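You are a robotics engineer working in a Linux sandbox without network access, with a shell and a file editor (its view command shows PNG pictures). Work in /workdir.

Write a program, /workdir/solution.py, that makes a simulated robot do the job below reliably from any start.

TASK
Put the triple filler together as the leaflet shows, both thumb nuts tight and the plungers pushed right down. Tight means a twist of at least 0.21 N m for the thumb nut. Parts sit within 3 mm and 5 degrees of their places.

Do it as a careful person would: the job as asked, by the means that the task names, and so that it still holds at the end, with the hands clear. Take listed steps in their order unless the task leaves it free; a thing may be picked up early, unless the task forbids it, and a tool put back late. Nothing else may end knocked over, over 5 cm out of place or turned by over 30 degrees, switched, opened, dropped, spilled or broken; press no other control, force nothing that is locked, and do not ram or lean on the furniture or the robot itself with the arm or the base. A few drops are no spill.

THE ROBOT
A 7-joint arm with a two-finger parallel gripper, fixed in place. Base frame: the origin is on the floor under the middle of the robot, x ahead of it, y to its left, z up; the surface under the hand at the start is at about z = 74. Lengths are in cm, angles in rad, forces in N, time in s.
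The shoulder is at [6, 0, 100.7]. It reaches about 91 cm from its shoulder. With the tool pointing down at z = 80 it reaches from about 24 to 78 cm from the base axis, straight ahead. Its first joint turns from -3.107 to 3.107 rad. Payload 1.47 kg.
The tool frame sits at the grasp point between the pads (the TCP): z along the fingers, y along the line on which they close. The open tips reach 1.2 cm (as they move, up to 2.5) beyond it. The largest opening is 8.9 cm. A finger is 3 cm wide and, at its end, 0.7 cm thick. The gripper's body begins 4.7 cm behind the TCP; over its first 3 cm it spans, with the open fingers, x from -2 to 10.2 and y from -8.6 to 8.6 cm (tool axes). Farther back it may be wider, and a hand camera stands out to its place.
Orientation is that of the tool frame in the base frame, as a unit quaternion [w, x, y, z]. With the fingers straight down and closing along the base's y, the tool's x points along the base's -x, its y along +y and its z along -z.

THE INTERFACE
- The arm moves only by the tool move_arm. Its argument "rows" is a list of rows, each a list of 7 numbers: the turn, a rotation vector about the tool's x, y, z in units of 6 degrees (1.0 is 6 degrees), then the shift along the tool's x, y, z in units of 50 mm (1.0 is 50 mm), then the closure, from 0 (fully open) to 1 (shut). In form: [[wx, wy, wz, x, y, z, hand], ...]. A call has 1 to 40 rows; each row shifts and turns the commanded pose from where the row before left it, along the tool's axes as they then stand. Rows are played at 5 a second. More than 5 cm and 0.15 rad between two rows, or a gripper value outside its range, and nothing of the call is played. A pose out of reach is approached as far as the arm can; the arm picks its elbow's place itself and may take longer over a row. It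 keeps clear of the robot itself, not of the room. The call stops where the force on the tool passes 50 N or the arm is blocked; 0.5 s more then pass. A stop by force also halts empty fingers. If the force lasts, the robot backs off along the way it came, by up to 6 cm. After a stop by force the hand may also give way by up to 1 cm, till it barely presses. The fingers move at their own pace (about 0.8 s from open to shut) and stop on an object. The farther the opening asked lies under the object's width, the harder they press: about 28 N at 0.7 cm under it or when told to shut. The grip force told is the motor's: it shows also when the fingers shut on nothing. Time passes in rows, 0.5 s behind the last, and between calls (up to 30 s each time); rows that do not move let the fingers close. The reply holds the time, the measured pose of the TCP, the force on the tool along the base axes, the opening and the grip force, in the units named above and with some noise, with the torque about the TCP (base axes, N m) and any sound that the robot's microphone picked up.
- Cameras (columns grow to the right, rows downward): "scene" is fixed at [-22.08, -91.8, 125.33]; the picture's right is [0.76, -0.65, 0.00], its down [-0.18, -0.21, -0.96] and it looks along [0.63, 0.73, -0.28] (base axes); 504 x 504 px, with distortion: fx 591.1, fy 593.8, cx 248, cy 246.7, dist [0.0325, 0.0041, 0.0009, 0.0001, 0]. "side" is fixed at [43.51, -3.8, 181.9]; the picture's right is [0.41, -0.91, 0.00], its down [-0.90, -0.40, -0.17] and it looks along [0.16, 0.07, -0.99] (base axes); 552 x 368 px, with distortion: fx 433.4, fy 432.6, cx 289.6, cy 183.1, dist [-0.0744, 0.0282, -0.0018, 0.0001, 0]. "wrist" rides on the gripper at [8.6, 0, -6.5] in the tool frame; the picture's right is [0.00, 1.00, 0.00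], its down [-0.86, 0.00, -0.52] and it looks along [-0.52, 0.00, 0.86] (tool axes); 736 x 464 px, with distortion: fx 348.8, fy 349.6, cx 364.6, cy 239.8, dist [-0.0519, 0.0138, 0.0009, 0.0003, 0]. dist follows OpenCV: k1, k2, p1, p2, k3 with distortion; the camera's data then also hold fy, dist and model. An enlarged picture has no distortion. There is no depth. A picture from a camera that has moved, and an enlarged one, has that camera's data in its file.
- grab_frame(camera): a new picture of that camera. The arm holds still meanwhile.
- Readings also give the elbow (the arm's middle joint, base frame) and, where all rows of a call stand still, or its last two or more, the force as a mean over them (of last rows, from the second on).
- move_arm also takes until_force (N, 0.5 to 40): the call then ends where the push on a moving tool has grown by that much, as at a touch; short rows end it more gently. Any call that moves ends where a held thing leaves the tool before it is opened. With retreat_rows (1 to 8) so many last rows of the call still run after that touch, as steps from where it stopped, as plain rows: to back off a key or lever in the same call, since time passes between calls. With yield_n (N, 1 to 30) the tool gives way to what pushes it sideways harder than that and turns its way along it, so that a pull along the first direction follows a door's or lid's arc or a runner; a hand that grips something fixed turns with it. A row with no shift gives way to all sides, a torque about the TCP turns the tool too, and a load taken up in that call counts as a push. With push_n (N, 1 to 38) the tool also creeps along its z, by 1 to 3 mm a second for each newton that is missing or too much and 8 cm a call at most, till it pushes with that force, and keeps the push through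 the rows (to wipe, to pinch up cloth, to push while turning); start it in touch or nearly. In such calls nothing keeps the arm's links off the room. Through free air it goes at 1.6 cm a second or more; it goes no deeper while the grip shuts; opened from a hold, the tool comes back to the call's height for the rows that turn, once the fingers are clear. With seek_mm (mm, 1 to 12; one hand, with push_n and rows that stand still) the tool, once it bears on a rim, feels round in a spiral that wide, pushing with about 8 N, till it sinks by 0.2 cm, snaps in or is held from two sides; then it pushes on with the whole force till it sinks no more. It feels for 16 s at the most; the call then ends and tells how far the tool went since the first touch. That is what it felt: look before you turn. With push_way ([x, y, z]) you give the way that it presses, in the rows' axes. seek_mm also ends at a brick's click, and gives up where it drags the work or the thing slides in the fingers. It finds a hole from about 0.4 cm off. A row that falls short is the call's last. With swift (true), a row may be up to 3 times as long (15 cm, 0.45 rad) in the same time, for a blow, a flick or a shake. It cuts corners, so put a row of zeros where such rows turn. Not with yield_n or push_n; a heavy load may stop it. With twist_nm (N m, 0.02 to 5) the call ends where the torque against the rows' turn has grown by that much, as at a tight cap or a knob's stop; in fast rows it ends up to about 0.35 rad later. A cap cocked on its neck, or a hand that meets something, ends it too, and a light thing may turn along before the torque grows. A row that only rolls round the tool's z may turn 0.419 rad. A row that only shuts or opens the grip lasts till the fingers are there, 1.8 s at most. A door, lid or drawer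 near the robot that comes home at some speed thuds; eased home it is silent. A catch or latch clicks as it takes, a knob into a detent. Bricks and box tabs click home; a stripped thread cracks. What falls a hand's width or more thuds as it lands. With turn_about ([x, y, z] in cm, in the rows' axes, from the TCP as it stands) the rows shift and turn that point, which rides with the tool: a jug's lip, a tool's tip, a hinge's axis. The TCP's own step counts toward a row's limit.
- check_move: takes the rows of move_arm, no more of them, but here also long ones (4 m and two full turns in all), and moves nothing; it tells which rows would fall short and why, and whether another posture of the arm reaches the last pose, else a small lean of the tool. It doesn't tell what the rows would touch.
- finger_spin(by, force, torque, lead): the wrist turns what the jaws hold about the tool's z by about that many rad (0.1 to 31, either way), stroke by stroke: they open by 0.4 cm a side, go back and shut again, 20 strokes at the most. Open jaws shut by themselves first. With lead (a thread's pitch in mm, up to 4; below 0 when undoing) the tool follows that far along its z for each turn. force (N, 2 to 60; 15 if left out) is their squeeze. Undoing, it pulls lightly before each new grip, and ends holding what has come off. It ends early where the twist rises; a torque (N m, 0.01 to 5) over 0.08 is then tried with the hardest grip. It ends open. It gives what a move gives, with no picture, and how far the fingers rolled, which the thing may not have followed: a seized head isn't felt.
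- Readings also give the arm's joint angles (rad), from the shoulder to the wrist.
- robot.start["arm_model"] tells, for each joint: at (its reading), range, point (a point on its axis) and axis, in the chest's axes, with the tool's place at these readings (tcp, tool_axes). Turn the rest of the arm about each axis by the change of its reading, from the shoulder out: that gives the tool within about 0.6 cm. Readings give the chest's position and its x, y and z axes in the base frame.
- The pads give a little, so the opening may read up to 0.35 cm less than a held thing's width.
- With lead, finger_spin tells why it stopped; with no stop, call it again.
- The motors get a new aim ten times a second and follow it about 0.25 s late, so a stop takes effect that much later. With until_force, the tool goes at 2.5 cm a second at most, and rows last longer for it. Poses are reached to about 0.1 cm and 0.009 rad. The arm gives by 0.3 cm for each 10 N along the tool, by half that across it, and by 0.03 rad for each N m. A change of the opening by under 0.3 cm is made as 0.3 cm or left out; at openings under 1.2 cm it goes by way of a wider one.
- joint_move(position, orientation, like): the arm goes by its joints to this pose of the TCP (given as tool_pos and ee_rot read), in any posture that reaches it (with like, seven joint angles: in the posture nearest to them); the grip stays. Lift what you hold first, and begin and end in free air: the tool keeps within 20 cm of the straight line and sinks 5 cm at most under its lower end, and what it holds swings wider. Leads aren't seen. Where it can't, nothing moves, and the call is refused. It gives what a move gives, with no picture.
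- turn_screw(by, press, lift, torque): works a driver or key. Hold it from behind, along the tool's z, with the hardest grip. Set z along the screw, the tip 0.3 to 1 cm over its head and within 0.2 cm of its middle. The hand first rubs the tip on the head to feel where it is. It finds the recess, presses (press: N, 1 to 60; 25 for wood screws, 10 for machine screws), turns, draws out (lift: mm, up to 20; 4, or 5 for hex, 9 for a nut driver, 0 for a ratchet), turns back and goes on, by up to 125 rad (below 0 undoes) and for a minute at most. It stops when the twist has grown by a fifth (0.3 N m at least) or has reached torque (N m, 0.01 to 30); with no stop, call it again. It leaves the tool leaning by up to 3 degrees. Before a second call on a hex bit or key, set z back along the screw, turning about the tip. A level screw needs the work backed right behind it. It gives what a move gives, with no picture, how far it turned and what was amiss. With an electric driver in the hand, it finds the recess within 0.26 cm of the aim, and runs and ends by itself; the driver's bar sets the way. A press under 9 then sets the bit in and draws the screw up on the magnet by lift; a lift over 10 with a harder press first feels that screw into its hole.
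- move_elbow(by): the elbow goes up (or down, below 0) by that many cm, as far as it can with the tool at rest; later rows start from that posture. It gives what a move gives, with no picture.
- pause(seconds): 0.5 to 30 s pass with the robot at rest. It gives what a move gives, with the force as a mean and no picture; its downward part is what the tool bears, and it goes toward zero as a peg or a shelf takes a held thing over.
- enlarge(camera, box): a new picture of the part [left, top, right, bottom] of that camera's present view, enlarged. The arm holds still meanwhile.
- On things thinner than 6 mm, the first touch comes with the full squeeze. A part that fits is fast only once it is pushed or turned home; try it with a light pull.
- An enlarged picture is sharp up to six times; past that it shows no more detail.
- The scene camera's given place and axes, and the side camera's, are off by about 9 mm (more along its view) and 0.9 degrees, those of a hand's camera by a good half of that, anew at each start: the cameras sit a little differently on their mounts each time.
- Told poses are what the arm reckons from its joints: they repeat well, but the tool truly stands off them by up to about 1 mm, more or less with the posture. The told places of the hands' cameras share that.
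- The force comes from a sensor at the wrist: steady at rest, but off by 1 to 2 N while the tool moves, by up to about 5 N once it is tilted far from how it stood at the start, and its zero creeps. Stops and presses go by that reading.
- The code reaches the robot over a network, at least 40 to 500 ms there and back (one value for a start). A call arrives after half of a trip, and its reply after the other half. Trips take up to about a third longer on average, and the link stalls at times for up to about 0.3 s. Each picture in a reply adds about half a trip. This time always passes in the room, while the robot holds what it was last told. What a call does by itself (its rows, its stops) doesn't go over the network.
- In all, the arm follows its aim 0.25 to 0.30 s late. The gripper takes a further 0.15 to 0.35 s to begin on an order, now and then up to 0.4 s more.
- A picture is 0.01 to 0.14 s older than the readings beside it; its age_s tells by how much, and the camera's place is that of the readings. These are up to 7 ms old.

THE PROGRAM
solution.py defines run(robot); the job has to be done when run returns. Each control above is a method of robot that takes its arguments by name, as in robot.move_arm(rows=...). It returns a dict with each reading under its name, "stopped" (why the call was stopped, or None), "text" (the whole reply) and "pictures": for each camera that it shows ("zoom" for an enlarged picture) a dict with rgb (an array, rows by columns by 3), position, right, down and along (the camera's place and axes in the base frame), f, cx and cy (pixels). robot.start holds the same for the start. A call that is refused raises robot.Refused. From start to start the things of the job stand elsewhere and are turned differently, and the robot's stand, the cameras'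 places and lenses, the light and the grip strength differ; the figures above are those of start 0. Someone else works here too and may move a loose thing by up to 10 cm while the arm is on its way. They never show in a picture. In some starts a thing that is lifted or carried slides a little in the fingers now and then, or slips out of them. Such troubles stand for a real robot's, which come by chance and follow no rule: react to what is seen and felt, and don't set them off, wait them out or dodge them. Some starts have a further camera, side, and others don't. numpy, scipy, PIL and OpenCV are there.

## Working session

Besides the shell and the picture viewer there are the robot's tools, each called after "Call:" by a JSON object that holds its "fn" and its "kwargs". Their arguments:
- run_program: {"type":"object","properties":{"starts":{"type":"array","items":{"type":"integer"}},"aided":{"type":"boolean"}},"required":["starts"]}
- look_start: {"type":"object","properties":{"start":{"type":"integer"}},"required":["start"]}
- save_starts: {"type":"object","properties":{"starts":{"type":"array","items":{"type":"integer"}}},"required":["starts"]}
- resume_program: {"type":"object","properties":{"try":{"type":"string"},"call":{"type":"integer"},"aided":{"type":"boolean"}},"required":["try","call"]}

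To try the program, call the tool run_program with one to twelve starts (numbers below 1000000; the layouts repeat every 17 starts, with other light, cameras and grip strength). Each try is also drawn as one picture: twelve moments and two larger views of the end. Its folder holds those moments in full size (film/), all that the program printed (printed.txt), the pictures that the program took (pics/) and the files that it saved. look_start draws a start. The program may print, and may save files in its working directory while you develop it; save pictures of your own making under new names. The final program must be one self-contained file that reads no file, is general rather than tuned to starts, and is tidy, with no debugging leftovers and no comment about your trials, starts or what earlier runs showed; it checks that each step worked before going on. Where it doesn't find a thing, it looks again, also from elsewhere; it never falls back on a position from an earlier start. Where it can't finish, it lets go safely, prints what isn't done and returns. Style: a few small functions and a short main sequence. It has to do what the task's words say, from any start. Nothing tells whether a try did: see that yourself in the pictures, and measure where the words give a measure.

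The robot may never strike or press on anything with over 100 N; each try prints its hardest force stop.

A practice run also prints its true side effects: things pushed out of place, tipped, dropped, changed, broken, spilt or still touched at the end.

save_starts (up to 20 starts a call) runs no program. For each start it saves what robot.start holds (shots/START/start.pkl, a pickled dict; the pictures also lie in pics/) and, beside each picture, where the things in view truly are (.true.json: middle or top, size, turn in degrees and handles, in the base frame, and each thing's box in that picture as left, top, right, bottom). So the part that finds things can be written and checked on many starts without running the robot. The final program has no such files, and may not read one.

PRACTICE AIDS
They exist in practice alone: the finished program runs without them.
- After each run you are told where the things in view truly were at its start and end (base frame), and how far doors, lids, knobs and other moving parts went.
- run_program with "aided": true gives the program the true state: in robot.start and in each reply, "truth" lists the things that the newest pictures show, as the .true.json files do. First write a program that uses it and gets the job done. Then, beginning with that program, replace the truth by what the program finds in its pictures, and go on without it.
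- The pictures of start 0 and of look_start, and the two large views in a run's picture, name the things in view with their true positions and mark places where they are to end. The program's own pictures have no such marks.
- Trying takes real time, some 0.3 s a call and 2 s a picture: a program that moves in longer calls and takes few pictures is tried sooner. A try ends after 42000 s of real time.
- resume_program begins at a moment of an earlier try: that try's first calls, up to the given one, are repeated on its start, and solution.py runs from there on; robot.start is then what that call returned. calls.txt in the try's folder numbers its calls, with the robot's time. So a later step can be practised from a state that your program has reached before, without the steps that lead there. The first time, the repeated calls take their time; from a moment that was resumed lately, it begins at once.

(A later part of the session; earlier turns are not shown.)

```bash
cd /workdir && ls && wc -l src/*.py && cat dev/build.sh && cat src/a_shapes.py
```

```text
dev
pics
runs
shots
solution.py
src
start0
  327 src/a_shapes.py
  193 src/b_arm.py
  231 src/c_vision.py
  178 src/d_scene.py
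  158 src/e_plan.py
  320 src/f_steps.py
 1407 total
#!/bin/bash
cd /workdir; if [ "$1" = final ]; then cat src/[a-z]_*.py > solution.py; else cat src/[a-z]_*.py dev/harness.py > solution.py; fi; python3 -c "exec(open('solution.py').read())"; wc -l solution.py
"""Assembles the triple filler: nozzles, barrels, clamp plate, thumb nuts, plungers.

Things are found by matching the outlines of their shapes to pictures of the wrist camera.
Lengths are in cm, angles in degrees (joints in rad), and poses are 4 x 4 matrices.
"""
import re
from copy import copy
from dataclasses import dataclass, replace
from functools import cached_property, lru_cache
from itertools import product, takewhile

import cv2
import numpy as np
from numpy.linalg import inv, norm
from scipy.spatial import KDTree
from scipy.spatial.transform import Rotation

UP = np.array([0.0, 0.0, 1.0])
TABLE = 74.0


class Setback(Exception):
    """A step went wrong and may be tried again."""


# ---------------------------------------------------------------- poses

def pose_of(place=(0, 0, 0), turn=(0, 0, 0)):
    pose = np.eye(4)
    pose[:3, :3] = cv2.Rodrigues(np.radians(np.asarray(turn, float)))[0]
    pose[:3, 3] = place
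    return pose


def shift(x=0.0, y=0.0, z=0.0):
    return pose_of(place=(x, y, z))


def turn(x=0.0, y=0.0, z=0.0):
    return pose_of(turn=(x, y, z))


def turn_of(pose):
    return Rotation.from_matrix(pose[:3, :3]).as_rotvec(degrees=True)


def apply(pose, points):
    return np.asarray(points) @ pose[:3, :3].T + pose[:3, 3]


def unit(vectors):
    return vectors / (norm(vectors, axis=-1, keepdims=True) + 1e-9)


def angle(a, b):
    return np.degrees(np.arccos(np.clip(a @ b, -1, 1)))


def wrap(degrees):
    return (degrees + 180) % 360 - 180


def heading_of(vector):
    return np.degrees(np.arctan2(vector[1], vector[0]))


def spaced(start, end, gap):
    return np.linspace(start, end, int(np.ceil(norm(np.subtract(end, start)) / gap)) + 1)


def grid(*ranges):
    return np.stack(np.meshgrid(*ranges), axis=-1).reshape(-1, len(ranges))


# ---------------------------------------------------------------- shapes

def circle(radius, gap):
    """Outward and tangent directions round a level circle, about gap apart."""
    a = np.linspace(0, 2 * np.pi, max(10, int(2 * np.pi * radius / gap)), endpoint=False)
    return np.c_[np.cos(a), np.sin(a), 0 * a], np.c_[-np.sin(a), np.cos(a), 0 * a]


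def straight(start, end, gap):
    """A straight edge. Edges are rows of point, tangent, and 1 for a thin dark line or else 0."""
    points = spaced(start, end, gap)
    points = (points[1:] + points[:-1]) / 2
    return np.c_[points, np.tile([*unit(np.subtract(end, start)), 0], (len(points), 1))]


class Piece:
    """A simple solid, set off from the origin of the thing that it is part of."""
    offset, clear = np.zeros(3), False

    def at(self, x, z=0.0):
        piece = copy(self)
        piece.offset = self.offset + (x, 0, z)
        return piece


class Round(Piece):
    """A turned piece; its profile of (radius, height) runs anticlockwise round the material."""

    def __init__(self, profile, rings=(), clear=False):
        profile, self.rings, self.clear = np.array(profile, float), rings, clear
        self.sides = list(zip(profile, np.roll(profile, -1, axis=0)))
        self.normals = unit(np.array([(b[1] - a[1], a[0] - b[0]) for a, b in self.sides]))
        section = cv2.fillPoly(np.zeros((800, 110), np.uint8), [np.int32(profile * 50 + (0, 5))], 1)
        self.section = cv2.erode(section, np.ones((5, 5))) > 0

    def contains(self, points):
        column = np.minimum(np.hypot(points[..., 0], points[..., 1]) * 50, 109).astype(int)
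        row = np.clip(points[..., 2] * 50 + 5, 0, 799).astype(int)
        return self.section[row, column]

    def surface(self, gap):
        return np.vstack([r * circle(r, gap)[0] + z * UP for a, b in self.sides for r, z in spaced(a, b, gap)[1:]])

    def edges(self, eye, gap):
        found = [*self.rims(eye, gap), *self.flanks(eye, gap)]
        for r, z in self.rings:
            outward, tangent = circle(r, gap)
            found.append(np.c_[r * outward + z * UP, tangent, np.ones(len(tangent))])
        return np.vstack(found)

    def rims(self, eye, gap):
        """Sharp outer corners all round, and blunt ones where they form the outline."""
        for ((r, z), _), before, after in zip(self.sides, np.roll(self.normals, 1, axis=0), self.normals):
            if r > 0 and before[0] * after[1] > before[1] * after[0]:
                outward, tangent = circle(r, gap)
                sight = np.c_[outward @ eye - r, np.full(len(outward), eye[2] - z)]
                shows = ((sight @ before) * (sight @ after) < 0) | (before @ after < 0.5)
                yield np.c_[r * outward + z * UP, tangent, np.zeros(len(tangent))][shows]

    def flanks(self, eye, gap):
        """The lines along which the view grazes the sides."""
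        for (a, b), normal in zip(self.sides, self.normals):
            if normal[0] > 0.5 and b[1] - a[1] > 0.25:
                cosine = (a[0] - normal[1] / normal[0] * (eye[2] - a[1])) / (norm(eye[:2]) + 1e-6)
                for side in (-1, 1) if abs(cosine) < 1 else ():
                    bearing = np.arctan2(eye[1], eye[0]) + side * np.arccos(cosine)
                    outward = np.array([np.cos(bearing), np.sin(bearing), 0])
                    seen_gap = gap * norm(eye) / norm(eye[:2])
                    yield straight(a[0] * outward + a[1] * UP, b[0] * outward + b[1] * UP, seen_gap)


class Block(Piece):
    """A box with upright holes of (x, y, radius)."""

    def __init__(self, length, width, height, holes=()):
        self.low, self.high = np.array([[-length / 2, -width / 2, 0], [length / 2, width / 2, height]])
        self.holes = holes

    def undrilled(self, points):
        solid = np.ones(points.shape[:-1], bool)
        for x, y, radius in self.holes:
            solid &= np.hypot(points[..., 0] - x, points[..., 1] - y) > radius + 0.04
        return solid

    def contains(self, points):
        within = ((points > self.low + 0.04) & (points < self.high - 0.04)).all(axis=-1)
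        within[within] = self.undrilled(points[within])
        return within

    def surface(self, gap):
        points = grid(*(spaced(a, b, gap) for a, b in zip(self.low, self.high)))
        return points[((points == self.low) | (points == self.high)).any(axis=1) & self.undrilled(points)]

    def top(self, gap):
        return grid(*(spaced(a, b, gap) for a, b in zip(self.low[:2], self.high)), self.high[2:])

    def edges(self, eye, gap):
        corners = grid(*zip(self.low, self.high))
        found = [straight(corners[i], corners[i | bit], gap) for i in range(8) for bit in (1, 2, 4) if not i & bit]
        for (x, y, radius), z in product(self.holes, (0, self.high[2])):
            outward, tangent = circle(radius, gap / 2)
            found.append(np.c_[radius * outward + (x, y, z), tangent, np.zeros(len(tangent))])
        return np.vstack(found)


@dataclass(eq=False)
class Kind:
    """A kind of thing. Its origin is the middle of its foot as it stands the right way up."""
    name: str
    pieces: list
    count: int = 1
    plain: float = 0.6          # the share of its outline that shows as edges in a picture
    rests: tuple = (0,)         # leans at which it can lie on a level top
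    grips: tuple = ()           # (x, z) where the pads may hold it, the best first
    reversible: bool = False    # both ends are alike

    @cached_property
    def is_round(self):
        return isinstance(self.pieces[0], Round)

    @cached_property
    def tolerance(self):
        """The step of a search for it."""
        return 0.3 if self.is_round else 0.7

    @cached_property
    def surface(self):
        return np.vstack([piece.surface(0.45) + piece.offset for piece in self.pieces])

    @cached_property
    def height(self):
        return self.surface[:, 2].max()

    @cached_property
    def width(self):
        return np.ptp(self.surface[:, 1])

    @cached_property
    def radius(self):
        return norm(self.surface - self.height / 2 * UP, axis=1).max()

    def contains(self, points):
        return np.any([piece.contains(points - piece.offset) for piece in self.pieces], axis=0)

    def hides(self, points, eye):
        """Which points (own frame) the material hides from the eye."""
        rays = unit(eye - points)
        nearest = ((self.height / 2 * UP - points) * rays).sum(axis=1, keepdims=True)
        steps = np.maximum(nearest - self.radius, 0.15) + np.arange(0, min(2 * self.radius, 22), 0.25)
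        samples = points[:, None] + rays[:, None] * np.minimum(steps, norm(eye - points, axis=1)[:, None])[..., None]
        hidden = np.zeros(len(points), bool)
        for piece in self.pieces:
            if not piece.clear:
                hidden[~hidden] = piece.contains(samples[~hidden] - piece.offset).any(axis=1)
        return hidden

    @lru_cache(4096)
    def outline(self, eye, gap):
        """The edges that show from the eye, evenly spaced as seen, all in its own frame."""
        edges = np.vstack([piece.edges(eye - piece.offset, gap) + [*piece.offset, 0, 0, 0, 0] for piece in self.pieces])
        seen_length = norm(np.cross(edges[:, 3:6], unit(edges[:, :3] - eye)), axis=1).cumsum()
        edges = edges[np.diff(seen_length // 1, prepend=0) > 0]
        return edges[~self.hides(edges[:, :3], eye)]


@dataclass(eq=False)
class Thing:
    kind: Kind
    pose: np.ndarray

    @property
    def middle(self):
        return apply(self.pose, self.kind.height / 2 * UP)

    @property
    def surface(self):
        return apply(self.pose, self.kind.surface)

    @property
    def lean(self):
        return angle(self.pose[:3, 2], UP)

    @property
    def foot(self):
        """The height of its origin over the table."""
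        return self.pose[2, 3] - TABLE

    @property
    def heading(self):
        return heading_of(self.pose[:3, 2 if self.kind.is_round else 0])

    def moved(self, by):
        return Thing(self.kind, by @ self.pose)

    def overlaps(self, other):
        distance = norm(self.middle - other.middle)
        if self.kind.is_round and other.kind.is_round and distance < 2.4:
            return True
        return (distance < self.kind.radius + other.kind.radius
                and other.kind.contains(apply(inv(other.pose), self.surface + 0.15 * UP)).mean() > 0.1)


def resting(kind, x, y, z, heading=0.0, lean=0.0):
    """A thing that lies on a level top at height z, with its middle over x, y."""
    pose = turn(z=heading) @ turn(y=lean) @ shift(z=-kind.height / 2)
    return Thing(kind, shift(x, y, z - (kind.surface @ pose[2, :3]).min() - pose[2, 3]) @ pose)


# ---------------------------------------------------------------- the filler and what stands round it

HOLES, POSTS = (-5.0, 0.0, 5.0), (-9.85, 9.85)
RACK_HOLES = grid((-6, 0, 6), (-3.4, 3.4), (0.6,))
POST = Round([(0, 1.2), (.85, 1.2), (.85, 5), (.7, 5), (.7, 11.8), (.4, 11.8), (.4, 13.6), (.34, 14.1), (0, 14.1)])

STAND = Kind('stand', [Block(24, 11, 1.2), Block(22.4, 5.2, .8, [(x, 0, 1.27) for x in HOLES]).at(0, 4.8),
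                       *map(POST.at, POSTS)], plain=0.5)
RACK = Kind('rack', [Block(18, 13, 3.4, [(x, y, 1.35) for x, y, _ in RACK_HOLES])], plain=0.48)
PLATE_REST = Kind('plate rest', [Block(14, 4, .4), *map(Block(1.2, 6, 1.6).at, (-7.5, 7.5))])
LEAFLET = Kind('leaflet', [Block(.35, 42, 30.5)], rests=(30,))
NOZZLE = Kind('nozzle', [Round([(.29, 0), (.4, 0), (1.2, 2.2), (1.2, 2.6), (1.8, 2.6), (1.8, 2.9), (1.35, 2.9),
                                (1.35, 3.8), (1.18, 4.1), (1.03, 4.1), (1.03, 2.2)])],
              count=3, rests=(0, 62, 117, 180), grips=((0, 2.75),))
BARREL = Kind('barrel', [Round([(1.4, 0), (1.8, 0), (1.8, 6), (1.4, 6)], [(1.81, z) for z in (1.5, 3, 4.5)], clear=True)],
              count=3, plain=0.42, rests=(0, 90), grips=((0, 3.6),), reversible=True)
PLATE = Kind('clamp plate', [Block(22.4, 4.4, .6, [(x, 0, 1.45) for x in HOLES] + [(x, 0, .47) for x in POSTS])],
             grips=((0, .1), (0, 1.15), (4, 1.15), (-4, 1.15)), reversible=True)
NUT = Kind('thumb nut', [Round([(.41, 0), (.8, 0), (.8, .4), (1.36, .4), (1.36, 1.5), (.41, 1.5)])],
           count=2, rests=(0, 90, 180), grips=((0, 1.35), (0, .9)))
PLUNGER = Kind('plunger', [Round([(0, 0), (1.15, 0), (1.35, .3), (1.35, 1.4), (.5, 1.4), (.5, 7), (1.15, 7), (1.3, 7.15),
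                                  (1.3, 8.2), (1.24, 8.34), (1.1, 8.4), (0, 8.4)])],
               count=3, rests=(0, 90, 180), grips=((0, 7.6), (0, .7)))
PARTS = (PLATE, PLUNGER, BARREL, NOZZLE, NUT)


@dataclass(frozen=True)
class Seat:
    """Where a part belongs along the stand. The heights are those of its foot."""
    kind: Kind
    x: float
    mouth: float        # where it begins to go in
    let_go: float       # where the hand lets go of it
    home: float
    slack: float = 0.3  # how far over its home it may stay till it is screwed or pushed down


NOZZLE_SEATS = [Seat(NOZZLE, x, 5.6, 4.4, 3.0) for x in HOLES]
BARREL_SEATS = [Seat(BARREL, x, 7.1, 5.9, 5.9) for x in HOLES]
PLATE_SEAT = Seat(PLATE, 0.0, 14.1, 11.9, 11.9)
NUT_SEATS = [Seat(NUT, x, 14.1, 13.2, 12.5, 1.1) for x in POSTS]
PLUNGER_SEATS = [Seat(PLUNGER, x, 12.5, 7.1, 7.1, 4.0) for x in HOLES]
SEATS = [*NOZZLE_SEATS, *BARREL_SEATS, PLATE_SEAT, *NUT_SEATS, *PLUNGER_SEATS]
```

```bash
cd /workdir && cat src/b_arm.py src/c_vision.py
```

```text
# ---------------------------------------------------------------- the arm

WIDEST = 8.9
SHOULDER = np.array([6.0, 0.0, 100.7])
LONGEST_STRETCH = 64.2          # from the shoulder to the wrist, a little under a straight arm's


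def fingertip(width):
    """How far the tips reach beyond the TCP; they swing forward as they close."""
    return np.sqrt(5.5 ** 2 - (width / 2 - 0.9) ** 2) - 3.0


def hand_boxes(width):
    """The hand's half at y > 0 as (low, high) corners in tool axes; all but the fingers are padded."""
    y, tip = width / 2, fingertip(width)
    return np.array([
        [(-1.6, y, tip - 4.4), (1.6, y + 0.7, tip)],                    # pad
        [(-0.8, y, tip - 4.4), (0.8, y + 1.4, tip - 1.1)],              # finger
        [(-1.6, y, -4.7), (1.6, y + 2.0, tip - 4.0)],                   # knuckle
        [(-1.1, y, -9.2), (1.1, min(y + 5.2, 8.9), tip - 4.6)],         # link
        [(-3.0, -5.6, -8.0), (3.0, 5.6, -4.4)],                         # palm
        [(-4.4, -5.6, -30.0), (4.4, 5.6, -8.0)],                        # body
        [(-6.0, -2.5, -12.8), (0.0, 2.5, -7.9)],                        # cable box
        [(0.0, -1.0, -13.6), (9.0, 1.0, -8.6)],                         # camera stalk
        [(6.8, -1.9, -10.8), (11.5, 1.9, -6.0)]])                       # camera


def hand_at(place, heading, lean=0.0):
    """The hand with its camera toward heading, and its fingers leaning that way from straight down."""
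    return shift(*place) @ turn(z=heading) @ turn(y=-lean) @ turn(x=180)


def bearing(place):
    return heading_of(place[:2] - SHOULDER[:2])


def to_terms(pose):
    """A tool pose as place, lean (a level rotation vector) and twist away from the outward direction."""
    lean = unit(np.array([pose[1, 2], -pose[0, 2], 0])) * angle(pose[:3, 2], -UP)
    heading = heading_of((pose_of(turn=-lean) @ pose)[:3, 0])
    return np.array([*pose[:3, 3], *lean[:2], wrap(heading - bearing(pose[:3, 3]))])


def from_terms(terms):
    return pose_of(terms[:3], (*terms[3:5], 0)) @ hand_at((0, 0, 0), terms[5] + bearing(terms))


def between(start, end, step):
    """Poses after start up to end; the twist never passes the stop of the last joint."""
    a, b = to_terms(start), to_terms(end)
    swing = norm(b[3:5] - a[3:5]) + abs(b[5] - a[5]) + abs(bearing(b) - bearing(a))
    count = int(max(norm(b[:3] - a[:3]) / step, swing / 7)) + 1
    return [from_terms(terms) for terms in np.linspace(a, b, count + 1)[1:]]


def stretch(pose):
    """The distance from the shoulder to the wrist that a tool pose needs."""
    span = pose[:3, 3] - 24.7 * pose[:3, 2] - SHOULDER
    along = span @ pose[:3, 2]
    return np.hypot(along, norm(span - along * pose[:3, 2]) - 7.6)


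def drawn_in(pose):
    """The pose, shifted toward the robot as far as is needed to reach it."""
    for _ in range(30):
        if stretch(pose) > LONGEST_STRETCH:
            pose = shift(*unit((SHOULDER - pose[:3, 3])[:2])) @ pose
    return pose


class Arm:
    def __init__(self, robot):
        self.robot = robot
        self.model = {key: np.array(value, float) for key, value in robot.start['arm_model'].items()}
        self.chest = shift(*robot.start['chest position'])
        self.closure = 0.0
        self.read(robot.start)
        self.aim = self.pose        # the commanded pose, from which rows go on

    def read(self, reply):
        self.pose, self.width = shift(*reply['tool_pos']), reply['gripper_width']
        self.pose[:3, :3] = Rotation.from_quat(np.roll(reply['ee_rot'], -1)).as_matrix()

    def call(self, control, **arguments):
        try:
            reply = getattr(self.robot, control)(**arguments)
        except self.robot.Refused as refusal:
            raise Setback(f'{control} was refused: {refusal}')
        if 'tool_pos' in reply:
            self.read(reply)
        return reply

    def linkage(self, joints):
        """The tool pose, and a point and the direction of each joint's axis."""
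        chain, points, axes = self.chest, [], []
        for point, axis, by in zip(self.model['point'], self.model['axis'], joints - self.model['at']):
            points.append(apply(chain, point))
            axes.append(chain[:3, :3] @ axis)
            link = pose_of(turn=np.degrees(by) * axis)
            link[:3, 3] = point - link[:3, :3] @ point
            chain = chain @ link
        tool = shift(*self.model['tcp'])
        tool[:3, :3] = self.model['tool_axes'].T
        return chain @ tool, np.array(points), np.array(axes)

    def posture(self, pose):
        """Joint angles for a tool pose with the elbow up, or None."""
        terms = to_terms(pose)
        joints = np.array([np.radians(bearing(terms)), 0.4, 0, 1.7, 0, 0.9, -np.radians(terms[5])])
        for _ in range(40):
            tool, points, axes = self.linkage(joints)
            error = np.r_[(pose - tool)[:3, 3] / 30, np.radians(turn_of(pose @ inv(tool)))]
            if norm(error) < 0.005:
                return joints
            jacobian = np.c_[np.cross(axes, tool[:3, 3] - points) / 30, axes].T * [1, 1, 0.3, 1, 1, 1, 1]
            step = jacobian.T @ np.linalg.solve(jacobian @ jacobian.T + 0.002 * np.eye(6), error)
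            joints = joints + step * [1, 1, 0.3, 1, 1, 1, 1] / max(1, 2 * norm(step))
            joints = np.clip(joints, self.model['range'][:, 0] + 0.15, self.model['range'][:, 1] - 0.15)
        return None

    def forearm(self, joints):
        """Points along the forearm from the wrist back."""
        _, points, axes = self.linkage(joints)
        return points[4] - np.outer([0, 7, 14], axes[4])

    def play(self, poses, **limits):
        """Runs through the poses and tells whether a touch stopped it."""
        for first in range(0, len(poses), 40):
            part = poses[first:first + 40]
            steps = [inv(a) @ b for a, b in zip([self.aim, *part], part)]
            rows = [np.r_[turn_of(step) / 6, step[:3, 3] / 5, self.closure].tolist() for step in steps]
            stopped = self.call('move_arm', rows=rows, **limits)['stopped']
            self.settle(part[-1])
            if stopped and 'as was asked' not in stopped:
                raise Setback(stopped)
            if stopped:
                return True
        return False

    def settle(self, wanted):
        """Reckons the commanded pose anew from where the tool was sent and where it is."""
        miss = inv(wanted) @ self.pose
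        share = 1.0 if norm(miss[:3, 3]) > 0.25 or norm(turn_of(miss)) > 1 else 0.4
        self.aim = wanted @ pose_of(share * miss[:3, 3], share * turn_of(miss))

    def off(self, pose):
        return norm((self.pose - pose)[:3, 3])

    def go(self, *poses, within=0.4, **limits):
        """Moves through free air by way of the poses, and makes up for a miss at the last."""
        if self.play([pose for a, b in zip([self.aim, *poses], poses) for pose in between(a, b, 3.0)], **limits):
            raise Setback('the hand touched something on its way')
        for _ in range(3):
            if within < self.off(poses[-1]) < 3:
                self.play(between(self.aim, poses[-1], 1.0))
        if self.off(poses[-1]) > max(within, 0.4):
            raise Setback('the arm fell short of a pose')

    def lower(self, by, force):
        """Goes straight down till it meets the force, and tells how far it stayed short."""
        end = self.pose[2, 3] - by
        self.play(between(self.aim, shift(z=end - self.aim[2, 3]) @ self.aim, 0.4), until_force=force)
        return self.pose[2, 3] - end

    def lift(self, by):
        self.play(between(self.aim, shift(z=by) @ self.aim, 0.6))

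    def press(self, force, **options):
        """Pushes straight down with a force."""
        way = (-UP @ self.pose[:3, :3]).tolist()
        self.call('move_arm', rows=[[0.0] * 6 + [self.closure]] * 8, push_n=force, push_way=way, **options)
        self.aim = self.pose

    def jump(self, pose):
        """Goes to a pose high over the table by the joints, which also brings the elbow back up."""
        joints = self.posture(pose)
        if joints is None:
            raise Setback('a place to look from is out of reach')
        orientation = np.roll(Rotation.from_matrix(pose[:3, :3]).as_quat(), 1)
        self.call('joint_move', position=pose[:3, 3].tolist(), orientation=orientation.tolist(), like=joints.tolist())
        self.settle(pose)

    def jaws(self, width):
        self.closure = float(np.clip(1 - width / WIDEST, 0, 1))
        self.call('move_arm', rows=[[0.0] * 6 + [self.closure]])

    def spin(self, **arguments):
        """Turns what is between the fingers stroke by stroke, and returns the robot's account of it."""
        text = self.call('finger_spin', **arguments)['text']
        self.aim, self.closure = self.pose, 1 - self.width / WIDEST
        return text


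# ---------------------------------------------------------------- matching shapes to pictures

# How far a fit may be expected to move a pose: along x, y, z (cm) and about x, y, z (degrees).
LEVEL = (1, 1, 0, 0, 0, 10)
LOOSE = (1, 1, 1, 10, 10, 10)
FIXED = (0, 0, 0, 0, 0, 0)
MOUNT_ERROR = (.6, .6, .6, .6, .6, .6)
OPPONENTS = np.float32([[1 / 3, 1 / 3, 1 / 3], [.7, 0, -.7], [-.35, .7, -.35]])


def in_steps(blur):
    """The nearest of a few widths, so that blurred pictures can be used again."""
    return 1.5 ** int(np.clip(round(np.log(blur) / np.log(1.5)), 1, 7))


def told_pose(picture):
    return np.r_[np.transpose([picture[key] for key in ('right', 'down', 'along', 'position')]), [[0, 0, 0, 1]]]


class View:
    """An undistorted picture of the wrist camera; mount is the camera's true pose in its told frame."""

    def __init__(self, picture, mount, tool, width):
        self.pose = told_pose(picture) @ mount
        self.f, self.centre = picture['f'], np.array([picture['cx'], picture['cy']])
        self.colours = np.log(np.float32(picture['rgb']) + 30) @ OPPONENTS.T
        self.free = np.pad(np.ones(np.subtract(self.colours.shape[:2], 6), np.uint8), 3)
        for (low, high), side in product(hand_boxes(width)[:4], (-1, 1)):
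            corners = grid(*zip(low - 0.1, high + (0.2, 0.3, 0.1))) * (1, side, 1)
            cv2.fillConvexPoly(self.free, cv2.convexHull(np.int32(self.project(apply(tool, corners)))), 0)

    def project(self, points):
        local = apply(inv(self.pose), points)
        return self.centre + self.f * local[..., :2] / np.maximum(local[..., 2:], 0.5)

    def scale(self, point):
        """Pixels to a cm at that point."""
        return self.f / max(apply(inv(self.pose), point)[2], 0.5)

    def pick(self, image, pixels):
        column, row = np.moveaxis(np.clip(pixels + 0.5, 0, np.subtract(image.shape[1::-1], 1)).astype(int), -1, 0)
        return image[row, column]

    def shows(self, points):
        return self.pick(self.free, self.project(points)) > 0

    @lru_cache(24)
    def smoothed(self, blur):
        return cv2.GaussianBlur(self.colours, (0, 0), blur)

    @lru_cache(48)
    def grain(self, blur):
        """Each pixel's edge direction as a complex number with the angle doubled; soft shadows count little."""
        sharp, soft = (cv2.GaussianBlur(self.colours, (0, 0), blur * share) for share in (0.35, 1))
        down, right = np.gradient(sharp - 0.9 * soft, axis=(0, 1))
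        square = ((right + 1j * down) ** 2).sum(axis=2)
        real, imaginary, size = (cv2.GaussianBlur(np.float32(part), (0, 0), blur * 0.45)
                                 for part in (square.real, square.imag, abs(square)))
        faint = 5 * np.quantile(size, 0.3) + (0.015 / blur) ** 2 + 0.1 * cv2.GaussianBlur(size, (0, 0), blur * 3)
        return np.complex64((real + 1j * imaginary) / (size + faint))

    def is_blank(self, points, radius):
        """Which points are seen to have next to no edges round them."""
        shown = self.shows(points)
        if not shown.any():
            return shown
        scale = self.scale(points[shown].mean(axis=0))
        busy = (abs(self.grain(in_steps(0.2 * scale))) > 0.3) | (self.free == 0)
        share = cv2.blur(np.float32(busy), (int(1.4 * radius * scale) + 1,) * 2)
        return shown & (self.pick(share, self.project(points)) < 0.03)

    def outline(self, thing, others=(), coarse=False):
        """The edges of a thing that no other hides: points, their tangents, and which are thin lines."""
        eye = self.pose[:3, 3]
        cell = 2 ** round(np.log2(norm(eye - thing.middle) / (6 if coarse else 40)))
        edges = thing.kind.outline(tuple((apply(inv(thing.pose), eye) // cell + 0.5) * cell),
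                                   np.sqrt(thing.kind.radius) / (3 if coarse else 9))
        points = apply(thing.pose, edges[:, :3])
        seen = np.ones(len(points), bool)
        for other in others:
            aside = norm(np.cross(other.middle - eye, unit(thing.middle - eye)))
            if other is not thing and aside < other.kind.radius + thing.kind.radius:
                seen &= ~other.kind.hides(apply(inv(other.pose), points), apply(inv(other.pose), eye))
        return points[seen], edges[seen, 3:6] @ thing.pose[:3, :3].T, edges[seen, 6] > 0

    def strike_out(self, thing):
        """Masks the outline of a thing, so that its edges aren't taken for those of another."""
        if self.shows(thing.surface).any():
            points, tangents, _ = self.outline(thing)
            dashes = self.project(points[:, None] + tangents[:, None] * [[-0.25], [0.25]])
            cv2.polylines(self.free, np.int32(dashes + 0.5), False, 0, 2)

    def normals(self, points, tangents):
        return unit((self.project(points + 0.01 * tangents) - self.project(points)) @ [[0, 1], [-1, 0]])

    def agreement(self, thing, offsets, tolerance, others=()):
        """For each offset of the thing: the outline's points that edges bear out, and those in sight, as shares."""
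        points, tangents, _ = self.outline(thing, others, coarse=True)
        expected = np.complex64(self.normals(points, tangents) @ [1, -1j]) ** 2
        lens = np.array([[self.f, 0, self.centre[0] + 0.5], [0, self.f, self.centre[1] + 0.5], [0, 0, 1]]) @ self.pose[:3, :3].T
        u, v, depth = np.float32(lens @ (points - self.pose[:3, 3]).T)[:, None] + np.float32(lens @ offsets.T)[..., None]
        rows, columns = self.free.shape
        index = np.clip(v / depth, 0, rows - 1).astype(int) * columns + np.clip(u / depth, 0, columns - 1).astype(int)
        grain = self.grain(in_steps(tolerance * self.scale(thing.middle) / 1.5))
        free = self.free.take(index)
        return np.array([((grain.take(index) * free) @ expected).real, free.sum(axis=1)]) / max(len(points), 1)

    def matches(self, thing, others, reach):
        """Edges near the outline: rows of point (thing's frame), normal of the edge's plane of sight, weight."""
        points, tangents, thin = self.outline(thing, others)
        pixels, normals = self.project(points), self.normals(points, tangents)
        span = max(2.5, reach * self.scale(thing.middle))
        steps = np.linspace(-span, span, 21)
        blur = in_steps(span / 3.3) / 2.1
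        image = self.smoothed(blur)

        def sample(across, along=0.0):
            spots = pixels[:, None] + normals[:, None] * (steps[:, None] + across) + along * normals[:, None, ::-1] * (1, -1)
            return cv2.remap(image, np.float32(spots), None, cv2.INTER_LINEAR, borderMode=cv2.BORDER_REPLICATE)

        if len(points) == 0:
            return np.zeros((0, 7))
        before, here, after = sample(-blur), sample(0), sample(blur)
        strength = np.where(thin[:, None], 2 * (before + after - 2 * here)[..., 0], norm(after - before, axis=2))
        askew = norm(sample(0, blur) - sample(0, -blur), axis=2)[:, 1:-1]
        left, middle, right = strength[:, :-2], strength[:, 1:-1], strength[:, 2:]
        plain = np.maximum(middle - 2 * askew, 0) * (middle > left) * (middle >= right)
        plain = plain / (plain + 0.03)
        best = np.arange(len(points)), (plain * np.exp(-2 * (steps[1:-1] / span) ** 2)).argmax(axis=1)
        peak = (left - right)[best] / np.minimum(2 * (left + right - 2 * middle)[best], -1e-6)
        found = pixels + normals * (steps[1:-1][best[1]] + np.clip(peak, -1, 1) * span / 10)[:, None]
        planes = np.c_[normals, -((found - self.centre) * normals).sum(axis=1) / self.f]
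        clear = np.all([self.pick(self.free, found + side * normals) for side in (-3, 0, 3)], axis=0)
        return np.c_[apply(inv(thing.pose), points), planes, plain[best]][clear]


class Camera:
    """The wrist camera."""

    def __init__(self, arm):
        picture = arm.robot.start['pictures']['wrist']
        self.arm, self.mount, self.on_tool = arm, np.eye(4), inv(arm.pose) @ told_pose(picture)
        self.f, self.centre = picture['f'], np.array([picture['cx'], picture['cy']])
        self.size = np.array(picture['rgb'].shape[1::-1])

    def shoot(self, *boxes):
        """Views of parts of the picture, whose corners are given as shares of its size."""
        self.arm.call('pause', seconds=0.5)
        replies = [self.arm.call('enlarge', camera='wrist', box=(np.clip(box, 0, 1) * self.size).ravel().tolist())
                   for box in boxes]
        return [View(reply['pictures']['zoom'], self.mount, self.arm.pose, self.arm.width) for reply in replies]

    def wide(self):
        return self.shoot([(0, 0), (1, 1)])

    def quarters(self):
        return self.shoot(*([corner, corner + 0.52] for corner in grid((0, 0.48), (0, 0.48))))

    def close_up(self, thing, margin):
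        local = apply(inv(self.arm.pose @ self.on_tool @ self.mount), thing.surface)
        reach = [(local[:, :2] + side * margin) / np.maximum(local[:, 2:], 1) for side in (-1, 1)]
        shares = np.clip((self.centre + self.f * np.vstack(reach)) / self.size, 0, 1)
        return self.shoot([shares.min(axis=0) - 0.03, shares.max(axis=0) + 0.03])


def adjust(thing, sightings, spreads, freedom, axes=np.eye(4), mount_freedom=FIXED):
    """Moves the thing, and turns the camera in its mount, till the outline lies on the (view, matches) given."""
    freedom, total = np.r_[freedom, mount_freedom], np.zeros(12)
    pivot = shift(*thing.middle - axes[:3, 3]) @ axes
    for spread in spreads:
        pose = pivot @ pose_of(total[:3], total[3:6]) @ inv(pivot) @ thing.pose
        mount = pose_of(total[6:9], total[9:])
        normal, gradient = np.eye(12), total / (freedom + 1e-9)
        for view, matches in sightings:
            camera, planes = view.pose @ mount, matches[:, 3:6]
            seen, about = apply(inv(camera) @ pose, matches[:, :3]), apply(inv(pivot) @ pose, matches[:, :3])
            ways = planes @ (inv(pivot) @ camera)[:3, :3].T
            slopes = np.c_[ways, np.radians(np.cross(about, ways)), -planes, -np.radians(np.cross(seen, planes))] * freedom
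            misses = (planes * seen).sum(axis=1)
            weights = matches[:, 6] / (1 + (misses / spread) ** 2) ** 2 / (2 * spreads[-1]) ** 2
            normal += slopes.T * weights @ slopes
            gradient += slopes.T * weights @ misses
        total -= freedom * np.linalg.solve(normal, gradient)
    return pivot @ pose_of(total[:3], total[3:6]) @ inv(pivot) @ thing.pose, pose_of(total[6:9], total[9:])


def fit(thing, views, others=(), freedom=LEVEL, axes=np.eye(4), reaches=(.4, .3, .2, .12, .08)):
    """A copy of the thing that lies on the edges near it, and the share of its outline that they bear out."""
    others = [other for other in others if other is not thing]
    views = [view for view in views if view.shows(thing.surface).any()] or views[:1]
    for reach in reaches:
        sightings = [(view, view.matches(thing, others, reach)) for view in views]
        thing = Thing(thing.kind, adjust(thing, sightings, np.geomspace(2 * reach, reach / 2, 4), freedom, axes)[0])
    support = [matches[:, 6] / (1 + ((apply(inv(view.pose) @ thing.pose, matches[:, :3]) * matches[:, 3:6]).sum(axis=1)
                                     / max(0.06, 1 / view.scale(thing.middle))) ** 4) for view, matches in sightings]
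    return thing, np.hstack(support).sum() / max(len(np.hstack(support)), 0.7 * len(views[0].outline(thing)[0]))


def best_offset(thing, views, offsets, tolerance, others=()):
    """The thing shifted by the offset that agrees best with the views: (agreement, thing)."""
    views = [view for view in views if view.shows(thing.middle + offsets).any()] or views[:1]
    borne_out, in_sight = sum(view.agreement(thing, offsets, tolerance, others) for view in views)
    scores = borne_out / np.maximum(in_sight + 0.1, 0.8)
    return scores.max(), thing.moved(shift(*offsets[scores.argmax()]))


def scan(kind, views, spots, tolerance, leans=(0,), headings=(), others=()):
    """The likeliest ways for a thing to lie on the spots, the best first: (agreement, thing)."""
    found = []
    spots = spots[~np.any([view.is_blank(spots + min(kind.height / 2, 2) * UP, min(kind.radius, 6)) for view in views], axis=0)]
    patches = np.unique(spots // (tolerance * 24, tolerance * 24, 0.1), axis=0, return_inverse=True)[1]
    for patch, lean in product(range(patches.max() + 1 if len(spots) else 0), leans):
        here = spots[patches == patch]
        all_round = np.arange(0, 360 if kind.is_round and not kind.reversible else 180, 100 * tolerance / kind.radius)
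        for heading in headings or ([0] if kind.is_round and lean % 180 == 0 else all_round):
            thing = resting(kind, *here.mean(axis=0), heading, lean)
            found.append(best_offset(thing, views, here - here.mean(axis=0), tolerance, others))
    return sorted(found, key=lambda pair: -pair[0])


def calibrate(stand, views):
    """Finds how the camera truly sits on its mount from views of the stand: (the stand's pose, mount)."""
    sightings = []
    for view in views:
        around = grid(spaced(-2.4, 2.4, 0.2), spaced(-2.4, 2.4, 0.2), (-1, 0, 1))
        seen, support = fit(best_offset(stand, [view], around, 0.25)[1], [view], freedom=LOOSE)
        if support > 0.4 and view.shows(seen.surface).mean() > 0.6:
            sightings.append((view, view.matches(seen, (), 0.08)))
    return adjust(stand, sightings, np.geomspace(3, 0.06, 10), LEVEL, mount_freedom=MOUNT_ERROR)
```

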